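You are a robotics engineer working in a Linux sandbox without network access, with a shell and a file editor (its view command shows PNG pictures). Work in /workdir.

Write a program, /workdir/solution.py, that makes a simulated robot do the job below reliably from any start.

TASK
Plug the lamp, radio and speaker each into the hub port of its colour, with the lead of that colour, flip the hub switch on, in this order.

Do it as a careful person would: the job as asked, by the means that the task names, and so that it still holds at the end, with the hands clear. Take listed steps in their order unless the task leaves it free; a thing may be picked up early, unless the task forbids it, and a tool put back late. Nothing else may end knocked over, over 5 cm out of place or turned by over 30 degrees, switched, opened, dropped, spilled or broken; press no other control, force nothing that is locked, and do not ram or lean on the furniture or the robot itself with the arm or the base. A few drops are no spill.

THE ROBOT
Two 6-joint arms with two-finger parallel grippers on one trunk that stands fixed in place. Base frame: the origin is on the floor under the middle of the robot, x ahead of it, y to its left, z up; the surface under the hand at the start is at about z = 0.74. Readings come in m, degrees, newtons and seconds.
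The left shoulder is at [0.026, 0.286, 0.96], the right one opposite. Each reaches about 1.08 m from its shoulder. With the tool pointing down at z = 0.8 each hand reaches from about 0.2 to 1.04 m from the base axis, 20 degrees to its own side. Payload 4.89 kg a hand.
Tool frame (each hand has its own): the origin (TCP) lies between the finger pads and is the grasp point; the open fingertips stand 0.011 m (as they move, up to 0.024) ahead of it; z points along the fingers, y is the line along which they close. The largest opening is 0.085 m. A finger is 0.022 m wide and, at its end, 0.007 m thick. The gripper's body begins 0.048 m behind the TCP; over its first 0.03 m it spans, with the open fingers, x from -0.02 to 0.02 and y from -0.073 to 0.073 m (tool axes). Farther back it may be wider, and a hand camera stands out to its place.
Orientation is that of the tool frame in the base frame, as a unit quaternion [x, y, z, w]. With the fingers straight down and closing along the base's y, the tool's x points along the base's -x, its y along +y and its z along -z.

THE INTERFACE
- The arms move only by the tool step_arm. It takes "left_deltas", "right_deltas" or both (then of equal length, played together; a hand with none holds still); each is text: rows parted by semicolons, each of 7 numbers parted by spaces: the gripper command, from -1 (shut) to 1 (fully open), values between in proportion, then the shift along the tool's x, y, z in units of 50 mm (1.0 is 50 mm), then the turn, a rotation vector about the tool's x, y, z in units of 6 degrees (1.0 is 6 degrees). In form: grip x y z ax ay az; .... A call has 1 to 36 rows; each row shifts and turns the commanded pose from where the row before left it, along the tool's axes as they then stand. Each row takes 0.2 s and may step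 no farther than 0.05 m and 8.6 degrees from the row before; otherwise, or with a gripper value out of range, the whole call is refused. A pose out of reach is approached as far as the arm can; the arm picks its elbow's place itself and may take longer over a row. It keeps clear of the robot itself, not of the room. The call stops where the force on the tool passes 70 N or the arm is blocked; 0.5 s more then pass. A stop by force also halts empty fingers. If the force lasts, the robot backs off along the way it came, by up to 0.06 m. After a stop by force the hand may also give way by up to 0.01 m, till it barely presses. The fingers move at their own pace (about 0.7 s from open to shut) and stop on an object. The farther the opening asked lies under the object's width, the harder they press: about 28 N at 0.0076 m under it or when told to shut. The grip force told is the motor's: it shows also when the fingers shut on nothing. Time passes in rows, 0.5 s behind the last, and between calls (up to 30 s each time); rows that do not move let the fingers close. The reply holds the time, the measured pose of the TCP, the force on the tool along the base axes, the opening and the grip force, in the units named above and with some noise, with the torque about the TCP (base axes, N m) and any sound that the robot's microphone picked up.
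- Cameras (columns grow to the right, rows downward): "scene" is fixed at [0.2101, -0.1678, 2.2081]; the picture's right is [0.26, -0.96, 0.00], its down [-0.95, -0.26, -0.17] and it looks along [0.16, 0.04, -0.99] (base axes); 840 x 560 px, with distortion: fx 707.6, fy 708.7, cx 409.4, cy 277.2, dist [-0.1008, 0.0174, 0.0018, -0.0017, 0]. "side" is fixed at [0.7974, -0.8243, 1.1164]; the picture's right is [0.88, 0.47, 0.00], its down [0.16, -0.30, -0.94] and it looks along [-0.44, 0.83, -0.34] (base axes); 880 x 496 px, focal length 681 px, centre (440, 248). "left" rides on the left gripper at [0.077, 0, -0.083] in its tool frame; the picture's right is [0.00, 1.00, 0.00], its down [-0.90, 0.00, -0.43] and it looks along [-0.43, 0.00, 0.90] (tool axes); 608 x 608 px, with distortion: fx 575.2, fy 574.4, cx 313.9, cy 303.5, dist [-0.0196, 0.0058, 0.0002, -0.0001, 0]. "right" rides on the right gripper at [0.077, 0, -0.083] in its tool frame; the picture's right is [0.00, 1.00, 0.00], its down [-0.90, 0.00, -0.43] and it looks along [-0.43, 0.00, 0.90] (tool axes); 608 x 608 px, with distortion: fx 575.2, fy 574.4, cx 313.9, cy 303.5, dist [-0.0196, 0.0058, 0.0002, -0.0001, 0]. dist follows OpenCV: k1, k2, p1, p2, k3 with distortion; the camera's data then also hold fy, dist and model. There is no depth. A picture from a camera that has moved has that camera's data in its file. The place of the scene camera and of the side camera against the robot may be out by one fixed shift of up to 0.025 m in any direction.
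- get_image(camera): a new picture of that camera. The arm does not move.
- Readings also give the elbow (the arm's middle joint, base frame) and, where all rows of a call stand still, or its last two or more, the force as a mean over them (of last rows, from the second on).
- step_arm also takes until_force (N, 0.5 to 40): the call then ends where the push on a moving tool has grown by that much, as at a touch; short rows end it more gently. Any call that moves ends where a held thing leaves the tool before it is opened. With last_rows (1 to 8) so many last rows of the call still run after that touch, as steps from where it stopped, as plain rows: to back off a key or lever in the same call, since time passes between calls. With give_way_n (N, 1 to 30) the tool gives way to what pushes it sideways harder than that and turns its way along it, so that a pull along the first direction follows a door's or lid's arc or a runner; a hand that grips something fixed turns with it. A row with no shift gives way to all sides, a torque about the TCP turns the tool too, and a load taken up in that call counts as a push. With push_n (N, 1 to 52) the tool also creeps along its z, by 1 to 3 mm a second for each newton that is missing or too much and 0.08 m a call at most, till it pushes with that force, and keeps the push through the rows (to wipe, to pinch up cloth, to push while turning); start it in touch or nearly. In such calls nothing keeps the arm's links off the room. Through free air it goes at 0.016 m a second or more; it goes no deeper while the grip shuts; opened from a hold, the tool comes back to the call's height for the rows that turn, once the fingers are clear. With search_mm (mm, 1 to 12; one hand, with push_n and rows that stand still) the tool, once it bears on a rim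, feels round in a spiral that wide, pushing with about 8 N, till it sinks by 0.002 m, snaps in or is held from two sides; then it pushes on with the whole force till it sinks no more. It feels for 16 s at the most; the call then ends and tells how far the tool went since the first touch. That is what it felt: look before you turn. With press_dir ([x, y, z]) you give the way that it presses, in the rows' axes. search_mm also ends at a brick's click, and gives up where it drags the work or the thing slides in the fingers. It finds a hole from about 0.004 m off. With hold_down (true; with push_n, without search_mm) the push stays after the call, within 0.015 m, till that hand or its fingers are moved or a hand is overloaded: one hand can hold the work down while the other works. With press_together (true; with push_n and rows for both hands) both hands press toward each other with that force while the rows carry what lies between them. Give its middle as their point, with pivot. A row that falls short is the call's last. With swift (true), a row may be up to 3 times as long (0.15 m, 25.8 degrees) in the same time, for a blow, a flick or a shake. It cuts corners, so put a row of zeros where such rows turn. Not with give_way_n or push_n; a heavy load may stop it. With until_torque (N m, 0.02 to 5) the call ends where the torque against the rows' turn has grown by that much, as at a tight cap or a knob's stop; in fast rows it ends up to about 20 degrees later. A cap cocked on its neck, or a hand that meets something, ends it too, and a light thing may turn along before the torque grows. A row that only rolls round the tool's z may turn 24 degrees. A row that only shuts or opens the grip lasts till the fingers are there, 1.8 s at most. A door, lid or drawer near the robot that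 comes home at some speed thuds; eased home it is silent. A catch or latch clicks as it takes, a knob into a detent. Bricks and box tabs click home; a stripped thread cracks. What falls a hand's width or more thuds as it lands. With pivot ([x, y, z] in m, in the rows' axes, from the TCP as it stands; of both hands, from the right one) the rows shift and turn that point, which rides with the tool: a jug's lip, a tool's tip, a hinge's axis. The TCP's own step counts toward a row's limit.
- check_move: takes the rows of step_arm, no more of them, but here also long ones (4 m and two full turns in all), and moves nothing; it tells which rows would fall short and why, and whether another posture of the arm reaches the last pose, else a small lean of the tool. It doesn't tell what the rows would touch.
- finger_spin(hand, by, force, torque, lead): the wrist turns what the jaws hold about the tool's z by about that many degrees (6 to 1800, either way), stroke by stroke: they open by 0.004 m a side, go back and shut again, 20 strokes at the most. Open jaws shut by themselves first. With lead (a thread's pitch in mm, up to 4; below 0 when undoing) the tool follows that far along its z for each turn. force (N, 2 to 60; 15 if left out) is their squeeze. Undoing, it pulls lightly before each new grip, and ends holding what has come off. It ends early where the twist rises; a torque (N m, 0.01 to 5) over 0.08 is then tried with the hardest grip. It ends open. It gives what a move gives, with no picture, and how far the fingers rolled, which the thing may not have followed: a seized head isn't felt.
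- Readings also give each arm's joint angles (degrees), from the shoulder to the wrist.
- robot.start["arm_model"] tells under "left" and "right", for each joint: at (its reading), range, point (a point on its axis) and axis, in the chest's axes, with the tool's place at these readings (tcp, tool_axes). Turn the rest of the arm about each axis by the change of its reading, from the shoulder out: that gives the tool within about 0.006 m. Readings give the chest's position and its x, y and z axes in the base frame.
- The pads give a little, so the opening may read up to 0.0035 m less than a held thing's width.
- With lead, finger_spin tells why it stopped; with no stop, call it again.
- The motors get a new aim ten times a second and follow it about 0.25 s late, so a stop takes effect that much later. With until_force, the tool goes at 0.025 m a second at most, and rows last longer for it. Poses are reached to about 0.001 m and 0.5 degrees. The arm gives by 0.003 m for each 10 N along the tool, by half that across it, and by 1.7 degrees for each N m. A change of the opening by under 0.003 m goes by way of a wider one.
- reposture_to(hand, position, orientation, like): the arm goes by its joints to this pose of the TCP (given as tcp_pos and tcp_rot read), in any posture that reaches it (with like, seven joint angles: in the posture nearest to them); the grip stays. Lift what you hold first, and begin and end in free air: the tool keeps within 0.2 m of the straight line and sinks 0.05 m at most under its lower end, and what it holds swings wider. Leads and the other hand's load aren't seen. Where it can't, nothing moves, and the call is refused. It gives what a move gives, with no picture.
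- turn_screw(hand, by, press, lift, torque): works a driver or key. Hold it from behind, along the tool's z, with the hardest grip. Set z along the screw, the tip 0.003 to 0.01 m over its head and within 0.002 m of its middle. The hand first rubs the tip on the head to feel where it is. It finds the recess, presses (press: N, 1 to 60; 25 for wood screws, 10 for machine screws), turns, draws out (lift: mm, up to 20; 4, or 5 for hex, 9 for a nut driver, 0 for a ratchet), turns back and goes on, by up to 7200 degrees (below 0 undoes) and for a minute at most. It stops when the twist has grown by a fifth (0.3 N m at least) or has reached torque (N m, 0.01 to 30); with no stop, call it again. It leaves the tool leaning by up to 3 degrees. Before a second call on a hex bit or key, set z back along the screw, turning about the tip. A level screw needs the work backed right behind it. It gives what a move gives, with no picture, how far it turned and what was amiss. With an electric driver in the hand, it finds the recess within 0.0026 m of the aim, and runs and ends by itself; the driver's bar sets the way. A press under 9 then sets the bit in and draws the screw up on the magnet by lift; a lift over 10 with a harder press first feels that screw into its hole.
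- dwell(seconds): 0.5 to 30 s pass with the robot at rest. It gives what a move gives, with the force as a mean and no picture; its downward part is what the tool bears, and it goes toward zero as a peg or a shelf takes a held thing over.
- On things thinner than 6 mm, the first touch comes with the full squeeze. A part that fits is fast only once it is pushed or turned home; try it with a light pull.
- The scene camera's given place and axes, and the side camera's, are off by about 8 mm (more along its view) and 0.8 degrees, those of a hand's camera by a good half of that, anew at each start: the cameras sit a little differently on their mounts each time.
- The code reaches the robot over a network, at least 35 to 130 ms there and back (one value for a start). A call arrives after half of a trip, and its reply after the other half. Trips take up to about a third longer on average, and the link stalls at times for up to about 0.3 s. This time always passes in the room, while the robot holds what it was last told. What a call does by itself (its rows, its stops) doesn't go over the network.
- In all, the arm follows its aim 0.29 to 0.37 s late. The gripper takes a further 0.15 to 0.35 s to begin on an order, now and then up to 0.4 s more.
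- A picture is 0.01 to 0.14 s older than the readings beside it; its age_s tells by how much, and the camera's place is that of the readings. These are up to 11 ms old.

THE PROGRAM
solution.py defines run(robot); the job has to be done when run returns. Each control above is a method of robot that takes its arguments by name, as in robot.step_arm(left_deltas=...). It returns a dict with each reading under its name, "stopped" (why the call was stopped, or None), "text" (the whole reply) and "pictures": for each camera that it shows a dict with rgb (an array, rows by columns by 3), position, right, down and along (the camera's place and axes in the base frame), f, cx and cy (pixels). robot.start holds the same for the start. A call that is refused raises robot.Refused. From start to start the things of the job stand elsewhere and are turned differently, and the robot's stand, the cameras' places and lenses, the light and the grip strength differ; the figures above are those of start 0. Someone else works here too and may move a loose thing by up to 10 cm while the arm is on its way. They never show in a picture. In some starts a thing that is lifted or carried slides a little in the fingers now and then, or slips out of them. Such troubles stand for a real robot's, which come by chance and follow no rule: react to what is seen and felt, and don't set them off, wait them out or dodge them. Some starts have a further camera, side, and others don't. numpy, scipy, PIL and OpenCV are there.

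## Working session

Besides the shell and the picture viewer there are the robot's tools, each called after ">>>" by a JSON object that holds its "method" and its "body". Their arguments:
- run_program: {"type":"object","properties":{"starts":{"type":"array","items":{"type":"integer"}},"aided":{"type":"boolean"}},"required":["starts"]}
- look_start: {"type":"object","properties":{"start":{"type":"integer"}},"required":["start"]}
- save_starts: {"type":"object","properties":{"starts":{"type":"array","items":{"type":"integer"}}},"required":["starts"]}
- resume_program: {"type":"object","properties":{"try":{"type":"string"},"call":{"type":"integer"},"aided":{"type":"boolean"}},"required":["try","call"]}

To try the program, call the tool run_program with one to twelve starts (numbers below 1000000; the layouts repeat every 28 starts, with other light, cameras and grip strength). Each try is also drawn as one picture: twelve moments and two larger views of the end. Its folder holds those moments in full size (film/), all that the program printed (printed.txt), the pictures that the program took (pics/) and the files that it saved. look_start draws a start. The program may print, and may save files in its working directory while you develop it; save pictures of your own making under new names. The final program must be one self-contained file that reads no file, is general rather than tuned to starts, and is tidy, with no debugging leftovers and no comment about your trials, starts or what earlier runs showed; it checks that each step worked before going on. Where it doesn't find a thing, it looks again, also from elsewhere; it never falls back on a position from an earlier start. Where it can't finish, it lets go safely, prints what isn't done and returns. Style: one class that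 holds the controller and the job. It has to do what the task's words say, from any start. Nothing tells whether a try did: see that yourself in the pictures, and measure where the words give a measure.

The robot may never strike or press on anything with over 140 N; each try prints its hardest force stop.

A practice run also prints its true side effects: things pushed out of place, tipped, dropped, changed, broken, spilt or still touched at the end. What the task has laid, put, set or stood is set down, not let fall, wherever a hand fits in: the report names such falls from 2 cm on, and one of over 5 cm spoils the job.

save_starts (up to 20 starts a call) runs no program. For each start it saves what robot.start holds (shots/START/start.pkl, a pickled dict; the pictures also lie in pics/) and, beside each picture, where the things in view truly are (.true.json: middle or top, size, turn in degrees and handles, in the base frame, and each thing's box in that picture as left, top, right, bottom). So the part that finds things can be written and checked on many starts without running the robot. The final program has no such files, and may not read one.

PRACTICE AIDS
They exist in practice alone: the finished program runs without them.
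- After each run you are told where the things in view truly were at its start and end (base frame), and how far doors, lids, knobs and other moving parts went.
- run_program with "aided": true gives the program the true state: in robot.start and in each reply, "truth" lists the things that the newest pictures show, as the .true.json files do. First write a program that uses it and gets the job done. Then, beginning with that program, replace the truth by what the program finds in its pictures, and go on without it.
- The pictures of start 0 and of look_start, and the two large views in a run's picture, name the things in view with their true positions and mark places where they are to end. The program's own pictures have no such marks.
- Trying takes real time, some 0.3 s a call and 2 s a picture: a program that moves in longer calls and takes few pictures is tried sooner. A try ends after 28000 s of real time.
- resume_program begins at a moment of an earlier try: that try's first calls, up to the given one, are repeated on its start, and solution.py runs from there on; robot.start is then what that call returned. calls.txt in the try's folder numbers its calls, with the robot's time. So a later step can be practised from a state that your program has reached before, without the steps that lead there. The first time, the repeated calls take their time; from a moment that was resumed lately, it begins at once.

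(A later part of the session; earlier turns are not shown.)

```bash
cd /workdir && cat src/p0_head.py && sed -n 1,420p src/p6_job.py
```

```text
"""Plug the lamp, the radio and the speaker into a USB hub, then switch the hub on."""
from functools import lru_cache
from itertools import chain, product
from types import SimpleNamespace

import cv2
import numpy as np
from scipy.interpolate import interp1d
from scipy.ndimage import binary_fill_holes, gaussian_filter1d
from scipy.optimize import least_squares
from scipy.spatial.distance import cdist
from scipy.spatial.transform import Rotation, Slerp

UP = np.array([0.0, 0.0, 1.0])
COMPASS = np.array([[np.cos(a), np.sin(a)] for a in np.linspace(0, 2 * np.pi, 48, endpoint=False)])
HANDS = ("left", "right")
MAX_OPENING = 0.085
HAND_BOXES = [((-0.020, -0.040, -0.100), (0.020, 0.040, -0.048)),
              ((-0.060, -0.040, -0.160), (0.045, 0.040, -0.080)),
              ((0.058, -0.020, -0.125), (0.105, 0.020, -0.072))]

COLOURS = {"red": SimpleNamespace(hue=1, spread=13, saturation=0.42, mix=(1.0, -0.8, -0.2)),
           "yellow": SimpleNamespace(hue=47, spread=9, saturation=0.5, mix=(0.4, 0.6, -1.0)),
           "blue": SimpleNamespace(hue=220, spread=15, saturation=0.42, mix=(-0.8, -0.2, 1.0))}

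# The hub's frame lies on its top, in the middle port; y runs toward the red port.
PORTS = {"red": 0.04, "yellow": 0.0, "blue": -0.04}
PATCH = (0.00885, 0.01285)
HUB_HEIGHT = 0.030
SWITCH = -0.080
ROCKER = ((-0.0136, -0.0081, 0.001), (0.0136, 0.0081, 0.0053))
ROCKER_TILT = np.radians(12)
HUB_BOXES = [((-0.025, -0.104, -0.03), (0.025, 0.064, 0.0)),
             ((-0.013, -0.128, -0.03), (0.013, 0.088, -0.023)),
             ((0.024, -0.090, -0.03), (0.054, -0.070, -0.010)),
             ((-0.014, SWITCH - 0.009, 0.0), (0.014, SWITCH + 0.009, 0.008))]

# A plug's frame lies in the front face of its body; z runs toward its tip, y across its width.
# `felt` is the thickness and the width of its body and of its shell between the pads.
PLUGS = {"A": SimpleNamespace(body=(0.0080, 0.0152, 0.0180), shell=(0.0045, 0.0120, 0.0115), relief=0.0024,
                              felt=((0.0079, 0.0157), (0.0045, 0.0120))),
         "C": SimpleNamespace(body=(0.0060, 0.0107, 0.0155), shell=(0.0025, 0.0080, 0.0068), relief=0.0021,
                              felt=((0.0060, 0.0109), (0.0026, 0.0084)))}
ROUNDING = 0.0018
CABLE_RADIUS = 0.00175

# A device's frame lies in the socket on its top; y runs along the socket.
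DEVICES = {"red": SimpleNamespace(name="lamp", height=0.060),
           "yellow": SimpleNamespace(name="radio", height=0.052),
           "blue": SimpleNamespace(name="speaker", height=0.058)}
SOCKET_RIM = (0.0039, 0.0069)
DEVICE_HALF = (0.030, 0.029)

# In the hub's frame: where to look from high above, and where the leads are laid out side by side.
OVERVIEWS = [(-0.09, 0.09), (-0.09, -0.15), (0.09, 0.09), (0.09, -0.17), (-0.23, 0.08), (-0.23, -0.15), (-0.07, -0.32)]
LANES = {"red": -0.125, "yellow": -0.2, "blue": -0.275}
LANE_ENDS = {"A": 0.12, "C": -0.265}
LEAD_LENGTH = 0.385
# The way of a hand that lays a hanging lead down: how far before and above its end, in lengths of the lead.
LAYING_ARC = [(1.06, 1.18), (1.03, 1.0), (0.63, 0.82), (0.3, 0.55), (0.1, 0.25)]

# Where a hand that has passed a plug on goes to look at it, in its tool frame.
WATCHING = (-0.04, 0.0, -0.12)
PARKED = {"left": (0.42, 0.46, 1.05), "right": (0.42, -0.46, 1.05)}
OTHER = {"left": "right", "right": "left"}


# ---------------------------------------------------------------- the job

class Job:
    """The robot's controller and the steps of the job. A step that fails raises RuntimeError."""

    def __init__(self, robot):
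        self.robot, self.now = robot, robot.start
        chest = np.array(self.now["chest position"]), self.now["chest axes"]
        self.arms = {hand: arm_from_model(self.now["arm_model"][hand], *chest) for hand in HANDS}
        self.mounts = {hand: inverse(self.tool(hand)) @ make_view(self.now["pictures"][hand]).pose for hand in HANDS}
        self.opening = dict.fromkeys(HANDS, MAX_OPENING)
        self.table = 0.74
        self.hub = None
        self.devices = {}
        self.strayed = set(DEVICES)
        self.seated = {}
        self.held = {}
        self.overturned = set()
        self.missed = []
        self.scenes = {}
        self.current = set()
        self.switched = False

    # ------------------------------------------------------------ readings and room

    def tool(self, hand):
        return motion(self.now[hand + "_tcp_pos"], Rotation.from_quat(self.now[hand + "_tcp_rot"]).as_rotvec())

    def joints(self, hand):
        return np.radians(self.now[hand + "_joint angles"])[self.arms[hand].keep]

    def width(self, hand):
        return self.now[hand + "_gripper_width"]

    def holding(self, hand):
        return hand in self.held and self.width(hand) > max(0.5 * self.held[hand].width, 0.0007)

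    def reaches(self, hand, *poses):
        return all(solve_arm(self.arms[hand], pose) is not None for pose in poses)

    def is_apart(self, hand, *poses):
        """Whether these poses keep clear of the other hand while that is parked."""
        return all(abs(pose[1, 3] - PARKED[OTHER[hand]][1]) > 0.22 for pose in poses)

    def turns_freely(self, hand, start, end):
        """Whether the wrist rolls no more than about half a turn between two poses in reach."""
        return abs(solve_arm(self.arms[hand], start)[5] - solve_arm(self.arms[hand], end)[5]) < 3.3

    def stretched(self, hand, pose):
        """A pose high over the table, with the hand leaning outward if the arm is too short for it otherwise."""
        across = unit(np.cross(pose[:3, 3] - self.arms[hand].point[0], UP))
        poses = [frame(pose[:3, 3], *(turn(across, lean) @ pose[:3, [2, 0]]).T) for lean in np.radians((0, 12, 24, 36))]
        return next((leaning for leaning in poses if self.reaches(hand, leaning)), pose)

    def socket(self, colour, kind):
        """The frame of the socket that this plug belongs in."""
        return self.hub @ motion((0, PORTS[colour], 0)) if kind == "A" else self.devices[colour]

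    def solids(self):
        """What stands on the table, as upright boxes (pose, low, high)."""
        if self.hub is None:
            return []
        boxes = [(self.hub, low, high) for low, high in HUB_BOXES]
        for pose in self.devices.values():
            boxes.append((pose, (*np.negative(DEVICE_HALF), self.table - pose[2, 3]), (*DEVICE_HALF, 0.0)))
        for colour, kind in self.seated:
            boxes.append((self.socket(colour, kind), (-0.005, -0.008, 0.0), (0.005, 0.008, 0.03)))
        return boxes

    def lift_needed(self, points, beside, above):
        """How far these points have to rise to keep these margins from the table and what stands on it."""
        lift = self.table + above - points[:, 2].min()
        for pose, low, high in self.solids():
            local = place(inverse(pose), points)
            over = np.all((local[:, :2] > np.array(low[:2]) - beside) & (local[:, :2] < np.array(high[:2]) + beside), 1)
            if over.any():
                lift = max(lift, high[2] + above - local[over, 2].min())
        return lift

    def surface(self, view, pixel):
        """The point on the table, the hub or a device that a pixel shows."""
        hits = [on_level(view, [pixel], self.table)[0]]
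        for pose, low, high in self.solids():
            hit = on_level(view, [pixel], pose[2, 3] + high[2])[0]
            local = place(inverse(pose), hit)[:2]
            if np.all((local > low[:2]) & (local < high[:2])):
                hits.append(hit)
        return max(hits, key=lambda hit: hit[2])

    def bulk(self, hand):
        """Points of the hand and of the plug in it, in the tool frame."""
        points = [hand_points(self.width(hand)), hand_points(self.opening[hand])]
        if hand in self.held:
            points.append(place(self.held[hand].pose, plug_parts(self.held[hand].kind)[2][0]))
        return np.vstack(points)

    # ------------------------------------------------------------ moving

    def play(self, ways, **options):
        """Lead the hands through their poses; tell why that stopped early, if it did."""
        count = max(len(way) for way in ways.values())
        ways = {hand: [self.tool(hand)] + way + way[-1:] * (count - len(way)) for hand, way in ways.items()}
        for first in range(0, count, 36):
            rows = {hand + "_deltas": ";".join(row_text(way[i], way[i + 1], self.opening[hand])
                                               for i in range(first, min(first + 36, count)))
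                    for hand, way in ways.items()}
            try:
                self.now = self.robot.step_arm(**rows, **options)
            except self.robot.Refused as refusal:
                raise RuntimeError(f"a move was refused: {refusal}") from refusal
            if self.now["stopped"]:
                return self.now["stopped"]
        return None

    def way(self, hand, stops, pace=0.048):
        """Poses through the stops: straight for the TCP, and turning the way the joints allow."""
        arm, joints, fine = self.arms[hand], self.joints(hand), [self.tool(hand)]
        poses = []
        for stop in stops:
            start, goal = fine[-1], solve_arm(arm, stop, 0)
            swing, fine = rotvec_of(inverse(start) @ stop), []
            for part in np.linspace(0, 1, 25):
                if goal is not None and 0 < part < 1 and np.abs(goal - joints).max() > 1.0:
                    pose = forward(arm, joints + (goal - joints) * part)
                else:
                    pose = start @ motion(rotvec=swing * part)
                pose[:3, 3] = start[:3, 3] + (stop - start)[:3, 3] * part
                fine.append(pose)
            rows = np.cumsum([0] + [max(np.divide(apart(a, b), (pace, 8.3))) + 1e-6 for a, b in zip(fine, fine[1:])])
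            at = np.linspace(0, rows[-1], int(rows[-1]) + 2)[1:]
            turns = Slerp(rows, Rotation.from_matrix([pose[:3, :3] for pose in fine]))(at).as_rotvec()
            shifts = interp1d(rows, [pose[:3, 3] for pose in fine], axis=0)(at)
            poses += [motion(shift, rotvec) for shift, rotvec in zip(shifts, turns)]
            joints = joints if goal is None else goal
        return poses

    def move(self, hand, *stops, pace=0.048):
        self.follow({hand: self.way(hand, stops, pace)})

    def follow(self, ways):
        """Play these ways to their end; a stop for a lost plug is passed over if that is still in the fingers."""
        may_come_taut = any(held.trail and len(self.loose_ends(held.colour)) == 1 for held in self.held.values())
        for _ in range(4):
            stopped = self.play(ways, until_force=4) if may_come_taut else self.play(ways)
            if not stopped:
                return
            if not self.false_alarm(stopped):
                break
            passed = {hand: np.argmin([np.dot(apart(self.tool(hand), pose), (1, 0.003)) for pose in way])
                      for hand, way in ways.items()}
            ways = {hand: self.way(hand, way[passed[hand]:]) for hand, way in ways.items()}
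        raise RuntimeError(f"a move was stopped: {stopped}")

    def false_alarm(self, stopped):
        return "left the tool" in (stopped or "") and all(self.holding(hand) for hand in self.held)

    def travel(self, **goals):
        """Take the hands to their goals over the top of whatever is between."""
        ways = {}
        for hand, goal in goals.items():
            start, carrying = self.tool(hand), hand in self.held
            if np.all(np.less(apart(start, goal), (0.003, 2))):
                continue
            bulk, margin = self.bulk(hand), 0.015 if carrying else 0.045
            lifts = [(self.lift_needed(place(pose, bulk), margin, margin), pose[2, 3])
                     for pose in [start] + self.way(hand, [goal])]
            top = max([0] + [height + lift for lift, height in lifts if lift > 0])
            stops = [raised(pose, top - pose[2, 3]) for pose in (start, goal) if top > pose[2, 3] + 0.002]
            ways[hand] = self.way(hand, stops + [goal], 0.035 if carrying else 0.048)
        if ways:
            self.follow({hand: way + way[-1:] for hand, way in ways.items()})

    def settle(self, hand, goal, within=0.0005):
        """Go to a pose nearby and correct what the arm misses it by."""
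        for _ in range(4):
            distance, turned = apart(self.tool(hand), goal)
            if distance < within and turned < 0.6:
                return
            self.move(hand, goal, pace=0.025)
        if apart(self.tool(hand), goal)[0] > 0.004:
            raise RuntimeError("the hand does not get there")

    def feel(self, hand, goal, force):
        """Go slowly toward a pose; tell whether something was met on the way."""
        return bool(self.play({hand: self.way(hand, [goal], 0.005)}, until_force=force))

    def grip(self, hand, opening):
        self.opening[hand] = opening
        if self.play({hand: [self.tool(hand)] * 2}):
            self.play({hand: [self.tool(hand)] * 2})

    def parked(self, hand):
        return pointing_down(PARKED[hand], 180)

    def bring(self, hand, goal):
        """Take one hand to work, with the other out of its way."""
        other = OTHER[hand]
        self.opening[other] = MAX_OPENING
        if np.linalg.norm((self.tool(other) - goal)[:2, 3]) < 0.25:
            self.travel(**{other: self.parked(other)})
        self.travel(**{hand: goal, other: self.parked(other)})

    # ------------------------------------------------------------ looking

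    def look(self, hand, at=None):
        """A picture from a hand's camera, with the pixels marked where a hand may hide the point `at`."""
        view = make_view(self.robot.get_image(camera=hand)["pictures"][hand], self.tool(hand) @ self.mounts[hand])
        parts = []
        for owner in HANDS:
            shapes = hand_parts(round(self.width(owner) * 1000))
            shapes = shapes[:-len(HAND_BOXES)] if owner == hand else shapes
            parts += [place(self.tool(owner), shape) for shape in shapes]
        depth = np.inf if at is None else place(inverse(view.pose), at)[2] + 0.004
        view.blind = grown(outline_mask(view, parts, depth), 3)
        return view

    def viewpoint(self, hand, target, distance, sides, leans):
        """The first tool pose in reach and in the clear from which the camera faces the target, or None."""
        for side, lean in product(sides, leans):
            pose = pointing_down(np.zeros(3), side, lean)
            pose = shifted(pose, target - place(pose @ self.mounts[hand], (0, 0, distance)))
            if self.reaches(hand, pose) and self.lift_needed(place(pose, hand_points(MAX_OPENING)), 0.02, 0.02) <= 0:
                return pose
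        return None

    def look_at(self, hands, target, distance, sides, leans):
        """A picture of the target by the first of these hands that gets there, or None."""
        for hand in hands:
            pose = self.viewpoint(hand, target, distance, sides, leans)
            if pose is not None:
                self.opening[hand] = MAX_OPENING
                self.bring(hand, pose)
                return self.look(hand)
        return None

    def look_down(self, spot, distance=0.46):
        """A picture of the table round a spot from high above, or None."""
        return self.look_at(self.hands_for(spot), np.array([*spot[:2], self.table]), distance, [180], (20, 10, 0, -10))

    def look_over(self, spot, sides=(180, 90, 270, 0)):
        """A picture from straight above a spot, or None."""
        return self.look_at(self.hands_for(spot), spot, 0.27, sides, (25, 15))

    def overviews(self, spots):
        """Overviews of these spots in the hub's frame; each is kept until something has been handled."""
        for spot in spots:
            if spot not in self.current:
                view = self.look_down(place(self.hub, (*spot, 0)))
                if view is None:
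                    continue
                self.scenes.pop(spot, None)
                self.scenes[spot] = view
                self.current.add(spot)
                self.note_devices(view)
            yield self.scenes[spot]

    def search(self, near):
        """Overviews of the whole table, beginning with the nearest to this spot."""
        return self.overviews(sorted(OVERVIEWS, key=lambda spot: np.hypot(*np.subtract(spot, near))))

    def note_devices(self, view):
        """Take down where the devices in view stand; tell which of them were seen."""
        hub, seen = self.hub_mask(view), set()
        for colour, device in DEVICES.items():
            guesses = () if (colour, "C") in self.seated else find_sockets(view, self.table + device.height, hub)
            sockets = free_sockets(view, colour, [guess for guess in guesses if stands_on(view, colour, guess)])
            if len(sockets) == 1:
                self.devices[colour] = sockets[0]
                seen.add(colour)
        self.strayed -= seen
        return seen

    def find_hub(self):
        for picture in self.now["pictures"].values():
            hub = find_hub(make_view(picture), self.table + HUB_HEIGHT)[0]
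            if hub is not None:
                return hub
        for x, y in product((0.68, 0.82, 0.5), (0.08, -0.15, 0.3)):
            view = self.look_down((x, y))
            hub = None if view is None else find_hub(view, self.table + HUB_HEIGHT)[0]
            if hub is not None:
                return hub
        raise RuntimeError("the hub was not found")

    def calibrate(self):
        """Find the hub, and from its ports, seen from all round, how the cameras sit on the hands."""
        hub, sightings = self.find_hub(), []
        aslant = (10, 0, -10, 20, 30)
        all_round = ([180], (20, 10, 0, -10)), ([100, 120], aslant), ([180], (-25,)), ([260, 240], aslant)
        for hand in HANDS:
            for sides, leans in all_round:
                view = self.look_at([hand], hub[:3, 3], 0.21, sides, leans)
                pose, pixels = (None, None) if view is None else find_hub(view, self.table + HUB_HEIGHT)
                if pose is not None:
                    hub = pose
                    sightings.append((hand, view, pixels))
            if sum(sighting[0] == hand for sighting in sightings) < 3:
                raise RuntimeError("the hub's ports were not seen from enough sides")
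        hub, offsets, miss = fit_cameras(sightings, hub)
        if miss > 1.2:
            raise RuntimeError("the pictures of the hub disagree")
        self.hub, self.table = hub, hub[2, 3] - HUB_HEIGHT
        self.mounts = {hand: self.mounts[hand] @ offsets[hand] for hand in HANDS}

    def hub_mask(self, view):
        return outline_mask(view, [place(self.hub, box_corners(*box)) for box in HUB_BOXES])

    def solid_mask(self, view):
        return outline_mask(view, [place(pose, box_corners(low, high)) for pose, low, high in self.solids()])

    def port_mask(self, view):
        rim = rim_points(PATCH[0] + 0.002, PATCH[1] + 0.002)[0]
        rim = box_corners(rim.min(0), rim.max(0))
        return outline_mask(view, [place(self.socket(colour, "A"), rim) for colour in PORTS])

    def fixed_colour(self, view, colour):
        """The pixels in which this colour belongs to the hub, a device or a plug that is home."""
        solids = [place(self.socket(*key), box_corners((-0.007, -0.011, 0), (0.007, 0.011, 0.028)))
                  for key in self.seated if key[0] == colour]
        if colour in self.devices:
            pose = self.devices[colour]
            solids.append(place(pose, box_corners((-0.032, -0.031, self.table - pose[2, 3]), (0.032, 0.031, 0))))
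        return grown(self.port_mask(view) | outline_mask(view, solids), 3)

    def lead_pixels(self, view, colour):
        return view.masks[colour] & ~self.fixed_colour(view, colour) & ~view.blind

    def plug_in_view(self, view, colour, kind):
        """The best match for this plug, lying on the table or on the hub, or None."""
        top = outline_mask(view, [place(self.hub, box_corners(HUB_BOXES[0][0][:2] + (0,), HUB_BOXES[0][1]))])
        beside = ~grown(top, 0.012 * level_scale(view, self.table))
        fixed, kinds = self.fixed_colour(view, colour), self.loose_ends(colour)
        fits = [fit for level, elsewhere in ((self.table, top), (self.hub[2, 3], beside))
                for fit in find_plugs(view, colour, kinds, level, fixed | elsewhere) if fit.kind == kind]
        for fit in fits:
            fit.credit = fit.match - 0.15 * (fit.level > self.table or self.is_arched(colour, fit.pose[:3, 3]))
        return max((fit for fit in fits if fit.credit > 0.7), key=lambda fit: fit.credit, default=None)

    def is_arched(self, colour, point):
        """Whether a cable may stand in the air here, out of a plug that is home; its bends there look like plugs."""
        sockets = [self.socket(*key)[:2, 3] for key in self.seated if key[0] == colour]
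        return any(np.linalg.norm(socket - point[:2]) < 0.08 for socket in sockets)

    def find_plug(self, colour, kind):
        """Search the table for a plug: where it is, its fit and the picture. A hidden one is told by its cable."""
        doubtful, cable = [], []
        for count, view in enumerate(self.search(OVERVIEWS[kind == "C"])):
            fit = self.plug_in_view(view, colour, kind)
            if fit is not None and fit.credit > 0.88:
                return body_middle(kind, fit.pose), fit, view
            spots = [point for point, _ in self.cable_in_view(view, colour)]
            cable += [(point, view) for point in spots]
            if fit is not None and sum(np.linalg.norm(point - fit.pose[:3, 3]) < 0.055 for point in spots) >= 3:
                doubtful.append((body_middle(kind, fit.pose), fit, view))
            if doubtful and count:
                break
        if doubtful:
            return max(doubtful, key=lambda found: found[1].credit)
        if not cable:
            raise RuntimeError("the lead was not found")
        other = self.other_end(colour, kind)
        last, view = max(cable, key=lambda found: np.linalg.norm(found[0] - other))
        return last + 0.02 * unit((last - other) * [1, 1, 0]), None, view

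    def cable_in_view(self, view, colour):
        """Points along the cable of this colour, each with the cable's direction."""
        found, scale = [], level_scale(view, self.table)
        for pixel, along in cable_spots(self.lead_pixels(view, colour), scale):
            point, ahead = on_level(view, [pixel, pixel + 5 * along], self.surface(view, pixel)[2] + CABLE_RADIUS)
            if -0.38 < place(inverse(self.hub), point)[1] < 0.25:
                found.append((point, unit(ahead - point)))
        return found

    def course(self, colour):
        """Points along a cable, in the hub's frame."""
        points = [point for view in self.overviews(OVERVIEWS[:2]) for point, _ in self.cable_in_view(view, colour)]
        return place(inverse(self.hub), np.reshape(points, (-1, 3)))

    def lies_free(self, colour):
        """Whether a lead keeps clear of the other two."""
        others = np.vstack([self.course(name) for name in PORTS if name != colour])
        return np.all(cdist(self.course(colour)[:, :2], others[:, :2]) > 0.012)

    def covered_length(self, view, colour, end):
        """How much of a lead, taken by this end, would be drawn from under another one that cuts it in the picture."""
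        others = grown(np.any([self.lead_pixels(view, name) for name in PORTS if name != colour], axis=0), 3)
        pieces = [on_level(view, np.argwhere(piece)[:, ::-1], self.table)
                  for piece in blobs(self.lead_pixels(view, colour), 15) if np.any(piece & others)]
        if len(pieces) < 2:
            return 0.0
        return max(LEAD_LENGTH - min((np.linalg.norm(piece - end, axis=1) for piece in pieces), key=np.min).max(), 0.1)

    def lies_back(self, colour):
        """Whether a lead lies as far from the hub as its lane."""
        return np.mean(self.course(colour)[:, 0] > LANES[colour] + 0.04) < 0.05

    def loose_ends(self, colour):
        return [kind for kind in PLUGS if (colour, kind) not in self.seated]

    def other_end(self, colour, kind):
        """Where a lead's other end is plugged in, or else the side of the table toward which it is drawn."""
        fast = [self.socket(*key)[:3, 3] for key in self.seated if key[0] == colour]
        return fast[0] if fast else place(self.hub, (-0.12, -0.35 if kind == "A" else 0.25, 0))

    def find_device(self, colour):
        """Find a device's socket; a device that lies on its side or its head is first set on its feet."""
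        for _ in range(3):
            blocks = []
            for view in self.search((0.05, 3 * PORTS[colour])) if colour in self.strayed else ():
                if colour not in self.strayed:
                    break
                blocks.append(find_block(view, colour, self.table, view.blind))
            if colour not in self.strayed:
                return
            block = max(filter(None, blocks), key=lambda block: min(block.size), default=None)
            if block is None and colour not in self.devices:
                break
            spot = self.devices[colour][:3, 3] if block is None else block.middle
            view = self.look_over(spot)
            if view is not None and self.sees_socket(view, colour):
```

```bash
cd /workdir && sed -n 420,820p src/p6_job.py
```

```text
            if view is not None and self.sees_socket(view, colour):
                return self.strayed.discard(colour)
            self.devices.pop(colour, None)
            self.stand_up(colour, spot)
        raise RuntimeError(f"the {DEVICES[colour].name}'s socket was not found")

    def look_at_held(self, holder, hands):
        held = self.held[holder]
        return [self.look(hand, body_middle(held.kind, self.tool(holder) @ held.pose)) for hand in hands]

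    def measure_held(self, hand):
        """Check with both cameras how the plug sits in the fingers."""
        held, views = self.held[hand], self.look_at_held(hand, HANDS)
        pose, scores = fit_held(views, held.colour, held.kind, self.tool(hand), held.pose, self.width(hand))
        if min(scores) < -20 or sum(scores) < 50 or not self.holding(hand):
            raise RuntimeError("the plug is not seen in the fingers")
        held.pose, held.width = pose, self.width(hand)

    def has_slid(self, hand, view):
        """Whether the hand's own picture shows the plug up or down from where it was measured."""
        held, slides = self.held[hand], np.arange(-0.008, 0.008, 0.0002)
        plug = self.tool(hand) @ held.pose
        clues = plug_clues(view, held.colour, plug)
        scores = slide_scores(view, clues, held.kind, plug, np.outer(slides, view.pose[:3, 1]))
        return scores.max() > scores[np.abs(slides) < 0.0011].max() + 20 or self.width(hand) < held.width - 0.002

    # ------------------------------------------------------------ picking a plug up

    def front_grip(self, kind, plug):
        """The tool pose and the width at which a hand pinches the front of a lying plug from above.

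        That is its shell if it lies flat, else its body: a shell on edge would be squeezed out of the pads.
        """
        toward, size = bearing(plug[:3, 2]), PLUGS[kind]
        breadth = np.abs(heading(toward + 90) @ plug[:3, :2])
        past_body = 0.011 + 0.18 * size.shell[2] + max(-plug[2, 2], 0) * size.body[0] / 2
        width, ahead = (size.shell[1], past_body) if lies_flat(plug) else (breadth @ size.body[:2], 0.0065)
        origin = plug[:3, 3] + heading(toward) * ahead
        origin[2] = max(place(plug, (0, 0, 0.004))[2] - 0.0045, self.table - 0.001) + fingertip(width)
        return pointing_down(origin, toward), width

    def on_ground(self, grip, width):
        """This grip with its fingertips just clear of what is under them; None if that lifts it too far."""
        points = np.vstack([hand_points(width), hand_points(width + 0.009)])
        lift = self.lift_needed(place(grip, points), 0.0015, 0.0006)
        return raised(grip, max(lift, 0)) if lift < 0.0035 else None

    def clutter(self, view, grip, opening, own):
        """The area of coloured things, other than the pixels `own`, on which the fingers would come down."""
        half, tips = opening / 2 + 0.007, fingertip(opening)
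        ground = outline_mask(view, [place(grip, box_corners((-0.0115, -half, tips - 0.003), (0.0115, half, tips)))])
        return np.sum(ground & coloured(view) & ~own & ~self.port_mask(view)) / pixels_per_metre(view, grip[:3, 3]) ** 2

    def own_pixels(self, view, colour, plug):
        near = outline_mask(view, [place(plug, box_corners((-0.007, -0.011, -0.035), (0.007, 0.011, 0.012)))])
        return near & grown(view.masks[colour], 4)

    def clear_grip(self, view, colour, kind, plug):
        """The front grip and its width, if the fingers have room there; else None."""
        grip, width = self.front_grip(kind, plug)
        grip = self.on_ground(grip, width)
        if grip is None or plug[2, 2] > 0.4 or \
                self.clutter(view, grip, width + 0.009, self.own_pixels(view, colour, plug)) > 5e-6:
            return None
        return grip, width

    def pinch(self, hand, grip, opening, least, most):
        """Come down on something and shut the fingers on it; its width has to turn out within these limits."""
        self.current.clear()
        self.grip(hand, opening)
        self.settle(hand, raised(grip, 0.009), 0.0007)
        self.feel(hand, grip, 4)
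        is_down = self.tool(hand)[2, 3] < grip[2, 3] + 0.002
        if is_down:
            self.grip(hand, 0.0)
        if not (is_down and least < self.width(hand) < most):
            self.missed.append(grip[:3, 3])
            raise RuntimeError("the fingers did not shut on it" if is_down else "the fingers came down on something")

    def look_closer(self, hand, colour, kind, lying, above):
        """A lying plug's pose, from the picture from above and one more from just over it."""
        self.opening[hand] = 0.05
        self.bring(hand, raised(self.front_grip(kind, lying.pose)[0], 0.035))
        near = self.look(hand)
        key_on_plug(near, colour, kind, lying.pose)
        plug = fit_lying([above, near], colour, kind, lying.pose, lying.level)
        if plug_match(near, colour, kind, plug) < 0.8:
            raise RuntimeError("the plug has moved")
        return plug

    def smooth_down(self, hand, kind, plug):
        """Press flat the kink that stands a plug on its nose."""
        size, toward = PLUGS[kind], bearing(plug[:3, 2])
        spot = place(plug, (0, 0, size.shell[2])) - heading(toward) * (size.shell[2] + size.body[2] + 0.004)
        spot[2] = place(plug, plug_parts(kind)[2][0])[:, 2].min() + 0.004 + fingertip(0)
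        presses = [self.on_ground(pointing_down(spot, toward + side), 0) for side in (90, -90, 0)]
        presses = [press for press in presses if press is not None and self.reaches(hand, press, raised(press, 0.06))]
        if not presses:
            raise RuntimeError("the plug stands on its nose")
        press = min(presses[:2], key=lambda press: abs(solve_arm(self.arms[hand], press)[5] - self.joints(hand)[5]))
        self.current.clear()
        self.opening[hand] = 0.0
        self.move(hand, raised(self.tool(hand), 0.02), raised(press, 0.055))
        self.feel(hand, press, 3)
        self.move(hand, raised(press, 0.055), pace=0.02)

    def pick(self, hand, colour, kind, plug):
        """Pick a plug up by its front, which leaves its body free for the other hand; a grip too far back is redone."""
        grip, width = self.front_grip(kind, plug)
        grip = self.on_ground(grip, width)
        if grip is None:
            raise RuntimeError("there is no room for the fingers")
        thick, wide, _ = PLUGS[kind].body
        self.pinch(hand, grip, width + 0.009, (width if lies_flat(plug) else thick) - 0.002, wide + 0.0025)
        if lies_flat(plug) and self.width(hand) > width + 0.0018:
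            self.pinch(hand, grip @ motion((0.0014, 0, 0)), width + 0.009, width - 0.002, width + 0.0018)
        self.held[hand] = SimpleNamespace(colour=colour, kind=kind, side=0, lean=0, trail=0.0, width=self.width(hand),
                                          pose=inverse(self.tool(hand)) @ plug)

    # ------------------------------------------------------------ laying a plug in a better place

    def table_spots(self, xs, ys, step):
        """Points on the table, within these limits in the hub's frame."""
        return place(self.hub, list(product(np.arange(*xs, step), np.arange(*ys, step), [-HUB_HEIGHT])))

    def room_round(self, spots, own, margin=0.015):
        """How far these spots are from what stands, less a margin, and from any colour but the pixels own(view)."""
        room = np.full(len(spots), 0.015)
        for view in self.scenes.values():
            foreign = opened(coloured(view) & ~grown(own(view), 3), 1)
            distance = cv2.distanceTransform((~foreign).astype(np.uint8), cv2.DIST_L2, 3)
            pixels = project(view, spots)
            seen = sample(grown(view.blind, 20), pixels, 1.0) < 0.5
            room[seen] = sample(distance, pixels)[seen] / level_scale(view, self.table)
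        for pose, low, high in self.solids():
            local = place(inverse(pose), spots)[:, :2]
            room = np.minimum(room, np.linalg.norm(local - np.clip(local, low[:2], high[:2]), axis=1) - margin)
        return room

    def laying_pose(self, held, spot, toward):
        """The tool pose that lays the held end of a lead on this spot, pointing this way; None if that is taken."""
        end = pointing_down(np.zeros(3), toward + held.side, held.lean)
        end = shifted(end, spot - heading(toward) * (held.trail + 0.006) - (end @ held.pose)[:3, 3])
        points = np.vstack([hand_points(0.012), hand_points(0.03), place(held.pose, plug_parts(held.kind)[2][0])])
        lift = self.lift_needed(place(end, points), 0.01, 0.001)
        return raised(end, lift) if lift < 0.015 else None

    def is_handy(self, colour, kind, spot, toward):
        """Whether a plug that is laid here can be picked up and plugged in, even if it lands a little off."""
        plug = lying_plug(kind, spot, toward, self.table)
        return all(self.pickers(colour, kind, shifted(plug, (0.025, y, 0))) for y in (-0.025, 0.025))

    def ways_to_spots(self, held, start):
        """Ways, with their costs, to lay a plug down on a free spot at which its lead comes about straight.

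        From among the devices it goes in a high arc, which lifts the cable clear of them.
        """
        far_end = self.other_end(held.colour, held.kind)
        spots = self.table_spots((-0.27, -0.06), (-0.3, 0.15), 0.015)
        length = np.linalg.norm((spots - far_end)[:, :2], axis=1)
        most = min(0.29, 0.305 - held.trail)
        cost = 0.1 * np.linalg.norm(spots - start[:3, 3], axis=1) + 0.25 * (most - length) + (length > most)
        cost -= np.minimum(self.room_round(spots, lambda view: view.masks[held.colour]), 0.04)
        offers = [(cost[best] - cost.min() + abs(twist) / 2500, best, twist)
                  for best, twist in product(np.argsort(cost)[:120], (0, 35, -35, 70, -70))]
        radius = 0.26 - held.trail if place(inverse(self.hub), start[:3, 3])[0] > -0.05 else 0.0
        rise = np.sqrt(max(radius ** 2 - np.sum((start[:2, 3] - far_end[:2]) ** 2), 0))
        height = self.table + 0.075 + min(held.trail, 0.08)
        for cost, best, twist in sorted(offers):
            toward = bearing(spots[best] - far_end) + twist
            end = self.laying_pose(held, spots[best], toward)
            if end is not None and self.is_handy(held.colour, held.kind, spots[best], toward):
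                touch = shifted(end, heading(toward) * (held.trail + 0.015) + UP * (min(held.trail, 0.1) + 0.015))
                way = [raised(pose, max(height - pose[2, 3], 0.01)) for pose in (start, touch)]
                if far_end[2] + rise > way[0][2, 3]:
                    crest = far_end + radius * (0.5 * heading(toward - twist) + 0.87 * UP)
                    way[:1] = raised(start, far_end[2] + rise - start[2, 3]), shifted(end, crest - end[:3, 3])
                yield cost, way + [touch, end]

    def ways_along_lanes(self, held, start):
        """Ways, with their costs, to lift a loose lead until it hangs free and lay it along a lane, tail first."""
        along = bearing(self.hub[:3, 1])
        toward, tail = along + 180 * (held.kind == "C"), LEAD_LENGTH - held.trail
        offsets = np.array(list(product(np.arange(-0.275, -0.09, 0.015), (0, -0.03, -0.06))))
        lanes = place(self.hub, [[(x, y + shift, -HUB_HEIGHT) for y in np.linspace(*LANE_ENDS.values(), 40)]
                                 for x, shift in offsets])
        room = self.room_round(lanes.reshape(-1, 3), lambda view: view.masks[held.colour])
        room = np.minimum(room, 0.035).reshape(len(lanes), -1)
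        cost = 0.2 * np.abs(offsets - (LANES[held.colour], 0)).sum(1) - room.min(1) - room.mean(1) + (room.min(1) < 0)
        for best in np.argsort(cost):
            end = self.laying_pose(held, lanes[best, 0 if held.kind == "A" else -1], toward)
            if end is not None and self.is_handy(held.colour, "A", lanes[best, 0], along):
                arc = [shifted(end, (UP * up - heading(toward) * back) * tail) for back, up in LAYING_ARC]
                touch = shifted(end, heading(toward) * max(held.trail - 0.05, 0) + UP * (held.trail + 0.02))
                for part in (0, 0.3, 0.6):
                    lifted = shifted(start, (arc[0] - start)[:3, 3] * (part, part, 1))
                    yield cost[best] - cost.min(), [lifted, *arc, touch, end]

    def laying_way(self, hand, held, start):
        """The cost and the poses of a way that lays what is held where it has room and can be picked up again."""
        ways = self.ways_to_spots(held, start)
        if len(self.loose_ends(held.colour)) == 2:
            ways = chain(self.ways_along_lanes(held, start), ((cost + 1, way) for cost, way in ways))
        for cost, way in ways:
            way = [self.stretched(hand, pose) if pose[2, 3] > self.table + 0.17 else pose for pose in way]
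            if self.reaches(hand, *way) and self.is_apart(hand, *way[1:]):
                return cost, way
        return np.inf, None

    def set_down(self, hand):
        way = self.laying_way(hand, self.held[hand], self.tool(hand))[1]
        if way is None:
            raise RuntimeError("there is no place to lay the lead")
        lifted, over, *down, end = way
        self.move(hand, raised(self.tool(hand), 0.01), lifted, pace=0.03)
        self.travel(**{hand: over})
        self.move(hand, *down, raised(end, 0.005), pace=0.02)
        self.feel(hand, end, 3)
        self.let_go(hand)

    def let_go(self, hand):
        self.grip(hand, min(self.width(hand) + 0.012, MAX_OPENING))
        self.held.pop(hand, None)
        self.move(hand, raised(self.tool(hand), 0.05), pace=0.015)

    def holds(self, colour):
        """Ways to take hold of a lead near a loose end, by the plug's body or by the cable, the best first."""
        found = []
        for kind in self.loose_ends(colour):
            near, lying, view = self.find_plug(colour, kind)
            offers, own = [], grown(view.masks[colour], 3)
            if lying is not None and lying.match > 0.85:
                toward = bearing(lying.pose[:3, 2])
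                offers.append((0.0, near, toward, PLUGS[kind].body[is_across(lying.pose, heading(toward + 90))]))
                core = box_corners((-0.002, -0.005, -0.03), (0.002, 0.005, 0.01))
                own |= outline_mask(view, [place(lying.pose, core)])
            for point, way in self.cable_in_view(view, colour):
                trail = np.linalg.norm(point - near)
                if 0.026 < trail < 0.18 and not self.is_arched(colour, point):
                    offers.append((trail, point, bearing(way * np.sign(way @ (near - point))), 2 * CABLE_RADIUS))
            burden = 0.5 * self.covered_length(view, colour, near) + 0.02 * (kind == "C")
            for trail, point, toward, width in offers:
                grip = self.on_ground(pointing_down(point + UP * (fingertip(width) - 0.004), toward), width + 0.002)
                if grip is not None:
                    misses = sum(np.linalg.norm(spot - grip[:3, 3]) < 0.015 for spot in self.missed)
                    cost = burden + trail + 3000 * self.clutter(view, grip, width + 0.015, own) + 0.07 * misses
                    found.append(SimpleNamespace(colour=colour, kind=kind, trail=trail, point=point, toward=toward,
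                                                 width=width, origin=grip[:3, 3], cost=cost, lean=0))
        return sorted(found, key=lambda hold: hold.cost)

    def centred(self, hand, held, grip):
        """From just above a grip, check that the lead is still there, and shift the grip onto its middle."""
        view = self.look(hand)
        points = level_grid(place(inverse(grip), held.point), 0.012, 0.0005)[16:-16]
        strength = sample(tint(view, held.colour) * ~hidden(view, held.colour), project(view, place(grip, points)))
        filled = strength > max(0.5 * np.percentile(strength, 95), 0.1)
        if filled.sum() * 0.0005 ** 2 < 0.004 * held.width:
            raise RuntimeError("the lead has moved")
        return grip @ motion((0, np.clip(np.median(points[filled][:, 1]), -0.003, 0.003), 0))

    def relay_plans(self, hold):
        """The ways in which either hand can take this hold and lay the lead down, as (cost, hand, grip, held)."""
        for (rank, hand), side in product(enumerate(self.hands_for(hold.point)), (0, 180)):
            grip = pointing_down(hold.origin, hold.toward + side)
            pose = inverse(grip) @ frame(hold.point, heading(hold.toward), UP)
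            held = SimpleNamespace(**vars(hold), side=side, pose=pose)
            cost, way = self.laying_way(hand, held, grip) if self.reaches(hand, grip, raised(grip, 0.1)) else (0, None)
            if way and self.turns_freely(hand, grip, way[-1]):
                yield hold.cost + 3 * cost + 0.001 * rank, hand, grip, held

    def relay(self, colour):
        """Take hold of a lead near a loose end and lay it down in a better place."""
        plans = []
        for hold in self.holds(colour)[:12]:
            if all(plan[0] > hold.cost + 0.03 for plan in plans):
                plans += self.relay_plans(hold)
        if not plans:
            raise RuntimeError("the lead cannot be taken hold of")
        _, hand, grip, held = min(plans, key=lambda plan: plan[0])
        self.opening[hand] = 0.045
        self.bring(hand, raised(grip, 0.05))
        grip = self.centred(hand, held, grip)
        self.pinch(hand, grip, held.width + 0.011, 0.0008, held.width + (0.002 if held.trail else 0.01))
        held.width = self.width(hand)
        self.held[hand] = held
        self.set_down(hand)

    def hands_for(self, point):
        return list(HANDS if point[1] > 0 else HANDS[::-1])

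    # ------------------------------------------------------------ setting a device on its feet

    def has_room(self, hand, grip):
        """Whether the open hand gets to this grip on a device along its fingers, and away upward."""
        poses = [grip, grip @ motion((0, 0, -0.06)), raised(grip, 0.12)]
        return self.reaches(hand, *poses) and all(
            self.lift_needed(place(pose, hand_points(0.075)), 0.003, 0.004) <= 0 for pose in poses[:2])

    def set_ups(self, block, home, by):
        """Ways, as (hand, grip, end), to set a tipped device down more upright by a quarter turn or by none.

        It goes on a free spot near its home; one that needs a further turn goes in front of the hub first.
        """
        on_head, grips = block.top[2] < 0, []
        is_last = by > 0 and not on_head
        axes = (block.lengthwise, -block.lengthwise) if on_head else (np.cross(block.top, UP),)
        for high, hand, axis, lean, side in product((0.002, 0.01), self.hands_for(block.middle), axes,
                                                    np.radians((0, 10, -10)) - by / 2, (1, -1)):
            pose = motion(UP * high, axis * lean) @ frame(UP * 0.01, -UP, np.cross(axis, UP) * side)
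            if self.has_room(hand, shifted(pose, block.middle)):
                grips.append((hand, axis, pose))
        spots = self.table_spots((-0.06, 0.12) if is_last else (-0.28, -0.1), (-0.28, 0.16), 0.01)
        room = self.room_round(spots, lambda view: self.solid_mask(view) | block_mask(view, block), -0.012)
        cost = np.linalg.norm(spots - home, axis=1) - 20 * np.minimum(room, 0.052)
        for spot, yaw, (hand, axis, pose) in product(spots[np.argsort(cost)[:80:2]] + UP * 0.025,
                                                     np.radians((0, 45, -45, 90, -90, 135, -135, 180)), grips):
            grip = shifted(pose, block.middle)
            end, again = (motion(spot, UP * yaw) @ motion(rotvec=axis * a) @ pose for a in (by, by / 2 - np.pi / 4))
            if self.has_room(hand, end) and (is_last or self.has_room(hand, again)) and \
                    self.turns_freely(hand, grip, end):
                yield hand, grip, end

    def tip_up(self, block, home):
        """Take a tipped device by its sides with a leaning hand, lean the other way and set it down; tell where."""
        hand, grip, end = next(chain(self.set_ups(block, home, np.pi / 2), self.set_ups(block, home, 0)), (None,) * 3)
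        if hand is None:
            raise RuntimeError("there is no room to set it on its feet")
        back = motion((0, 0, -0.06))
        self.opening[hand] = 0.075
        self.bring(hand, raised(grip @ back, 0.05))
        self.current.clear()
        self.move(hand, grip @ back, grip @ motion((0, 0, -0.045)))
        self.feel(hand, grip, 6)
        self.grip(hand, 0.0)
        try:
            if self.width(hand) > 0.03:
                self.move(hand, raised(grip, 0.12), raised(end, 0.12), raised(end, 0.015), pace=0.03)
        finally:
            self.feel(hand, raised(self.tool(hand), end[2, 3] - 0.008 - self.tool(hand)[2, 3]), 4)
            self.grip(hand, 0.075)
            self.move(hand, self.tool(hand) @ back, raised(self.tool(hand) @ back, 0.06), pace=0.02)
        return place(end @ inverse(grip), block.middle)

    def stand_up(self, colour, home):
        """Look at a device from straight above and set it on its feet if it is tipped; tell where it stands."""
        spot = home
        for _ in range(9):
            view = self.look_over(spot)
            block = None if view is None else find_block(view, colour, self.table, self.solid_mask(view) | view.blind)
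            if block is None or block.top is None:
                return spot
            if np.linalg.norm((block.middle - spot)[:2]) > 0.02:
                spot = block.middle
            else:
                list(self.overviews(OVERVIEWS[:4]))
                spot = self.tip_up(block, home)
        raise RuntimeError("it could not be set on its feet")

    def keep_upright(self, colour):
        """Check that a device that is plugged in still stands, and set it up again if a cable has pulled it over."""
        socket = self.devices[colour]
        view = self.look_over(socket[:3, 3])
        if view is None or np.median(top_shades(view, socket)) < 0.62:
            return
        seat, spot = self.seated.pop((colour, "C")), self.devices.pop(colour)[:3, 3]
        try:
            spot = self.stand_up(colour, spot)
        finally:
            shift = (spot - socket[:3, 3]) * [1, 1, 0]
            self.seated[colour, "C"], self.devices[colour] = shifted(seat, shift), shifted(socket, shift)

    # ------------------------------------------------------------ from hand to hand

    def body_grip(self, kind, plug, giver):
        """The tool pose and the width at which a hand takes a plug's body from behind, about square to the giver.

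        The plug sits in the pads' lower corner, so that its cable bends away before it gets over their tops.
        """
        pitch = np.arctan2(plug[:3, 2] @ giver[:3, 2], plug[:3, 2] @ giver[:3, 0])
        way = turn(giver[:3, 1], pitch - np.clip(pitch, -0.35, 0.17)) @ plug[:3, 2]
        flat = is_across(plug, giver[:3, 1])
        width, side = PLUGS[kind].felt[0][flat], np.cross(plug[:3, int(flat)], way)
        pose = frame(place(plug, (0, 0, -0.45 * PLUGS[kind].body[2])), way, side * np.sign(-side @ giver[:3, 2]))
        return pose @ motion((0.007, 0, -fingertip(width))), width

    def meeting_pose(self, giver):
        """Where the giver holds the plug out in front of the hub, its cable toward its port, in both hands' reach."""
        toward = 90 if giver == "left" else 270
        near = self.socket(self.held[giver].colour, "A")[:3, 3] + 0.13 * heading(toward)
        offers = [(np.hypot(x + 0.12, y) + abs(twist) / 400, x, y, twist) for x, y, twist in
                  product((-0.12, -0.16, -0.2), np.arange(-0.16, 0.17, 0.04), (0, 25, -25))]
        for _, x, y, twist in sorted(offers):
            spot = np.array([self.hub[0, 3] + x, near[1] + y, self.table + 0.115])
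            pose = pointing_down(spot, toward + twist, -45)
            taker = pointing_down(place(pose, (-0.043, 0, 0.014)), toward + twist, 45)
            if self.reaches(giver, pose, pose @ motion(WATCHING)) and \
                    self.reaches(OTHER[giver], taker, taker @ motion((0, 0, -0.05))):
                return pose
        raise RuntimeError("the hands cannot meet")

    def take_over(self, taker):
```

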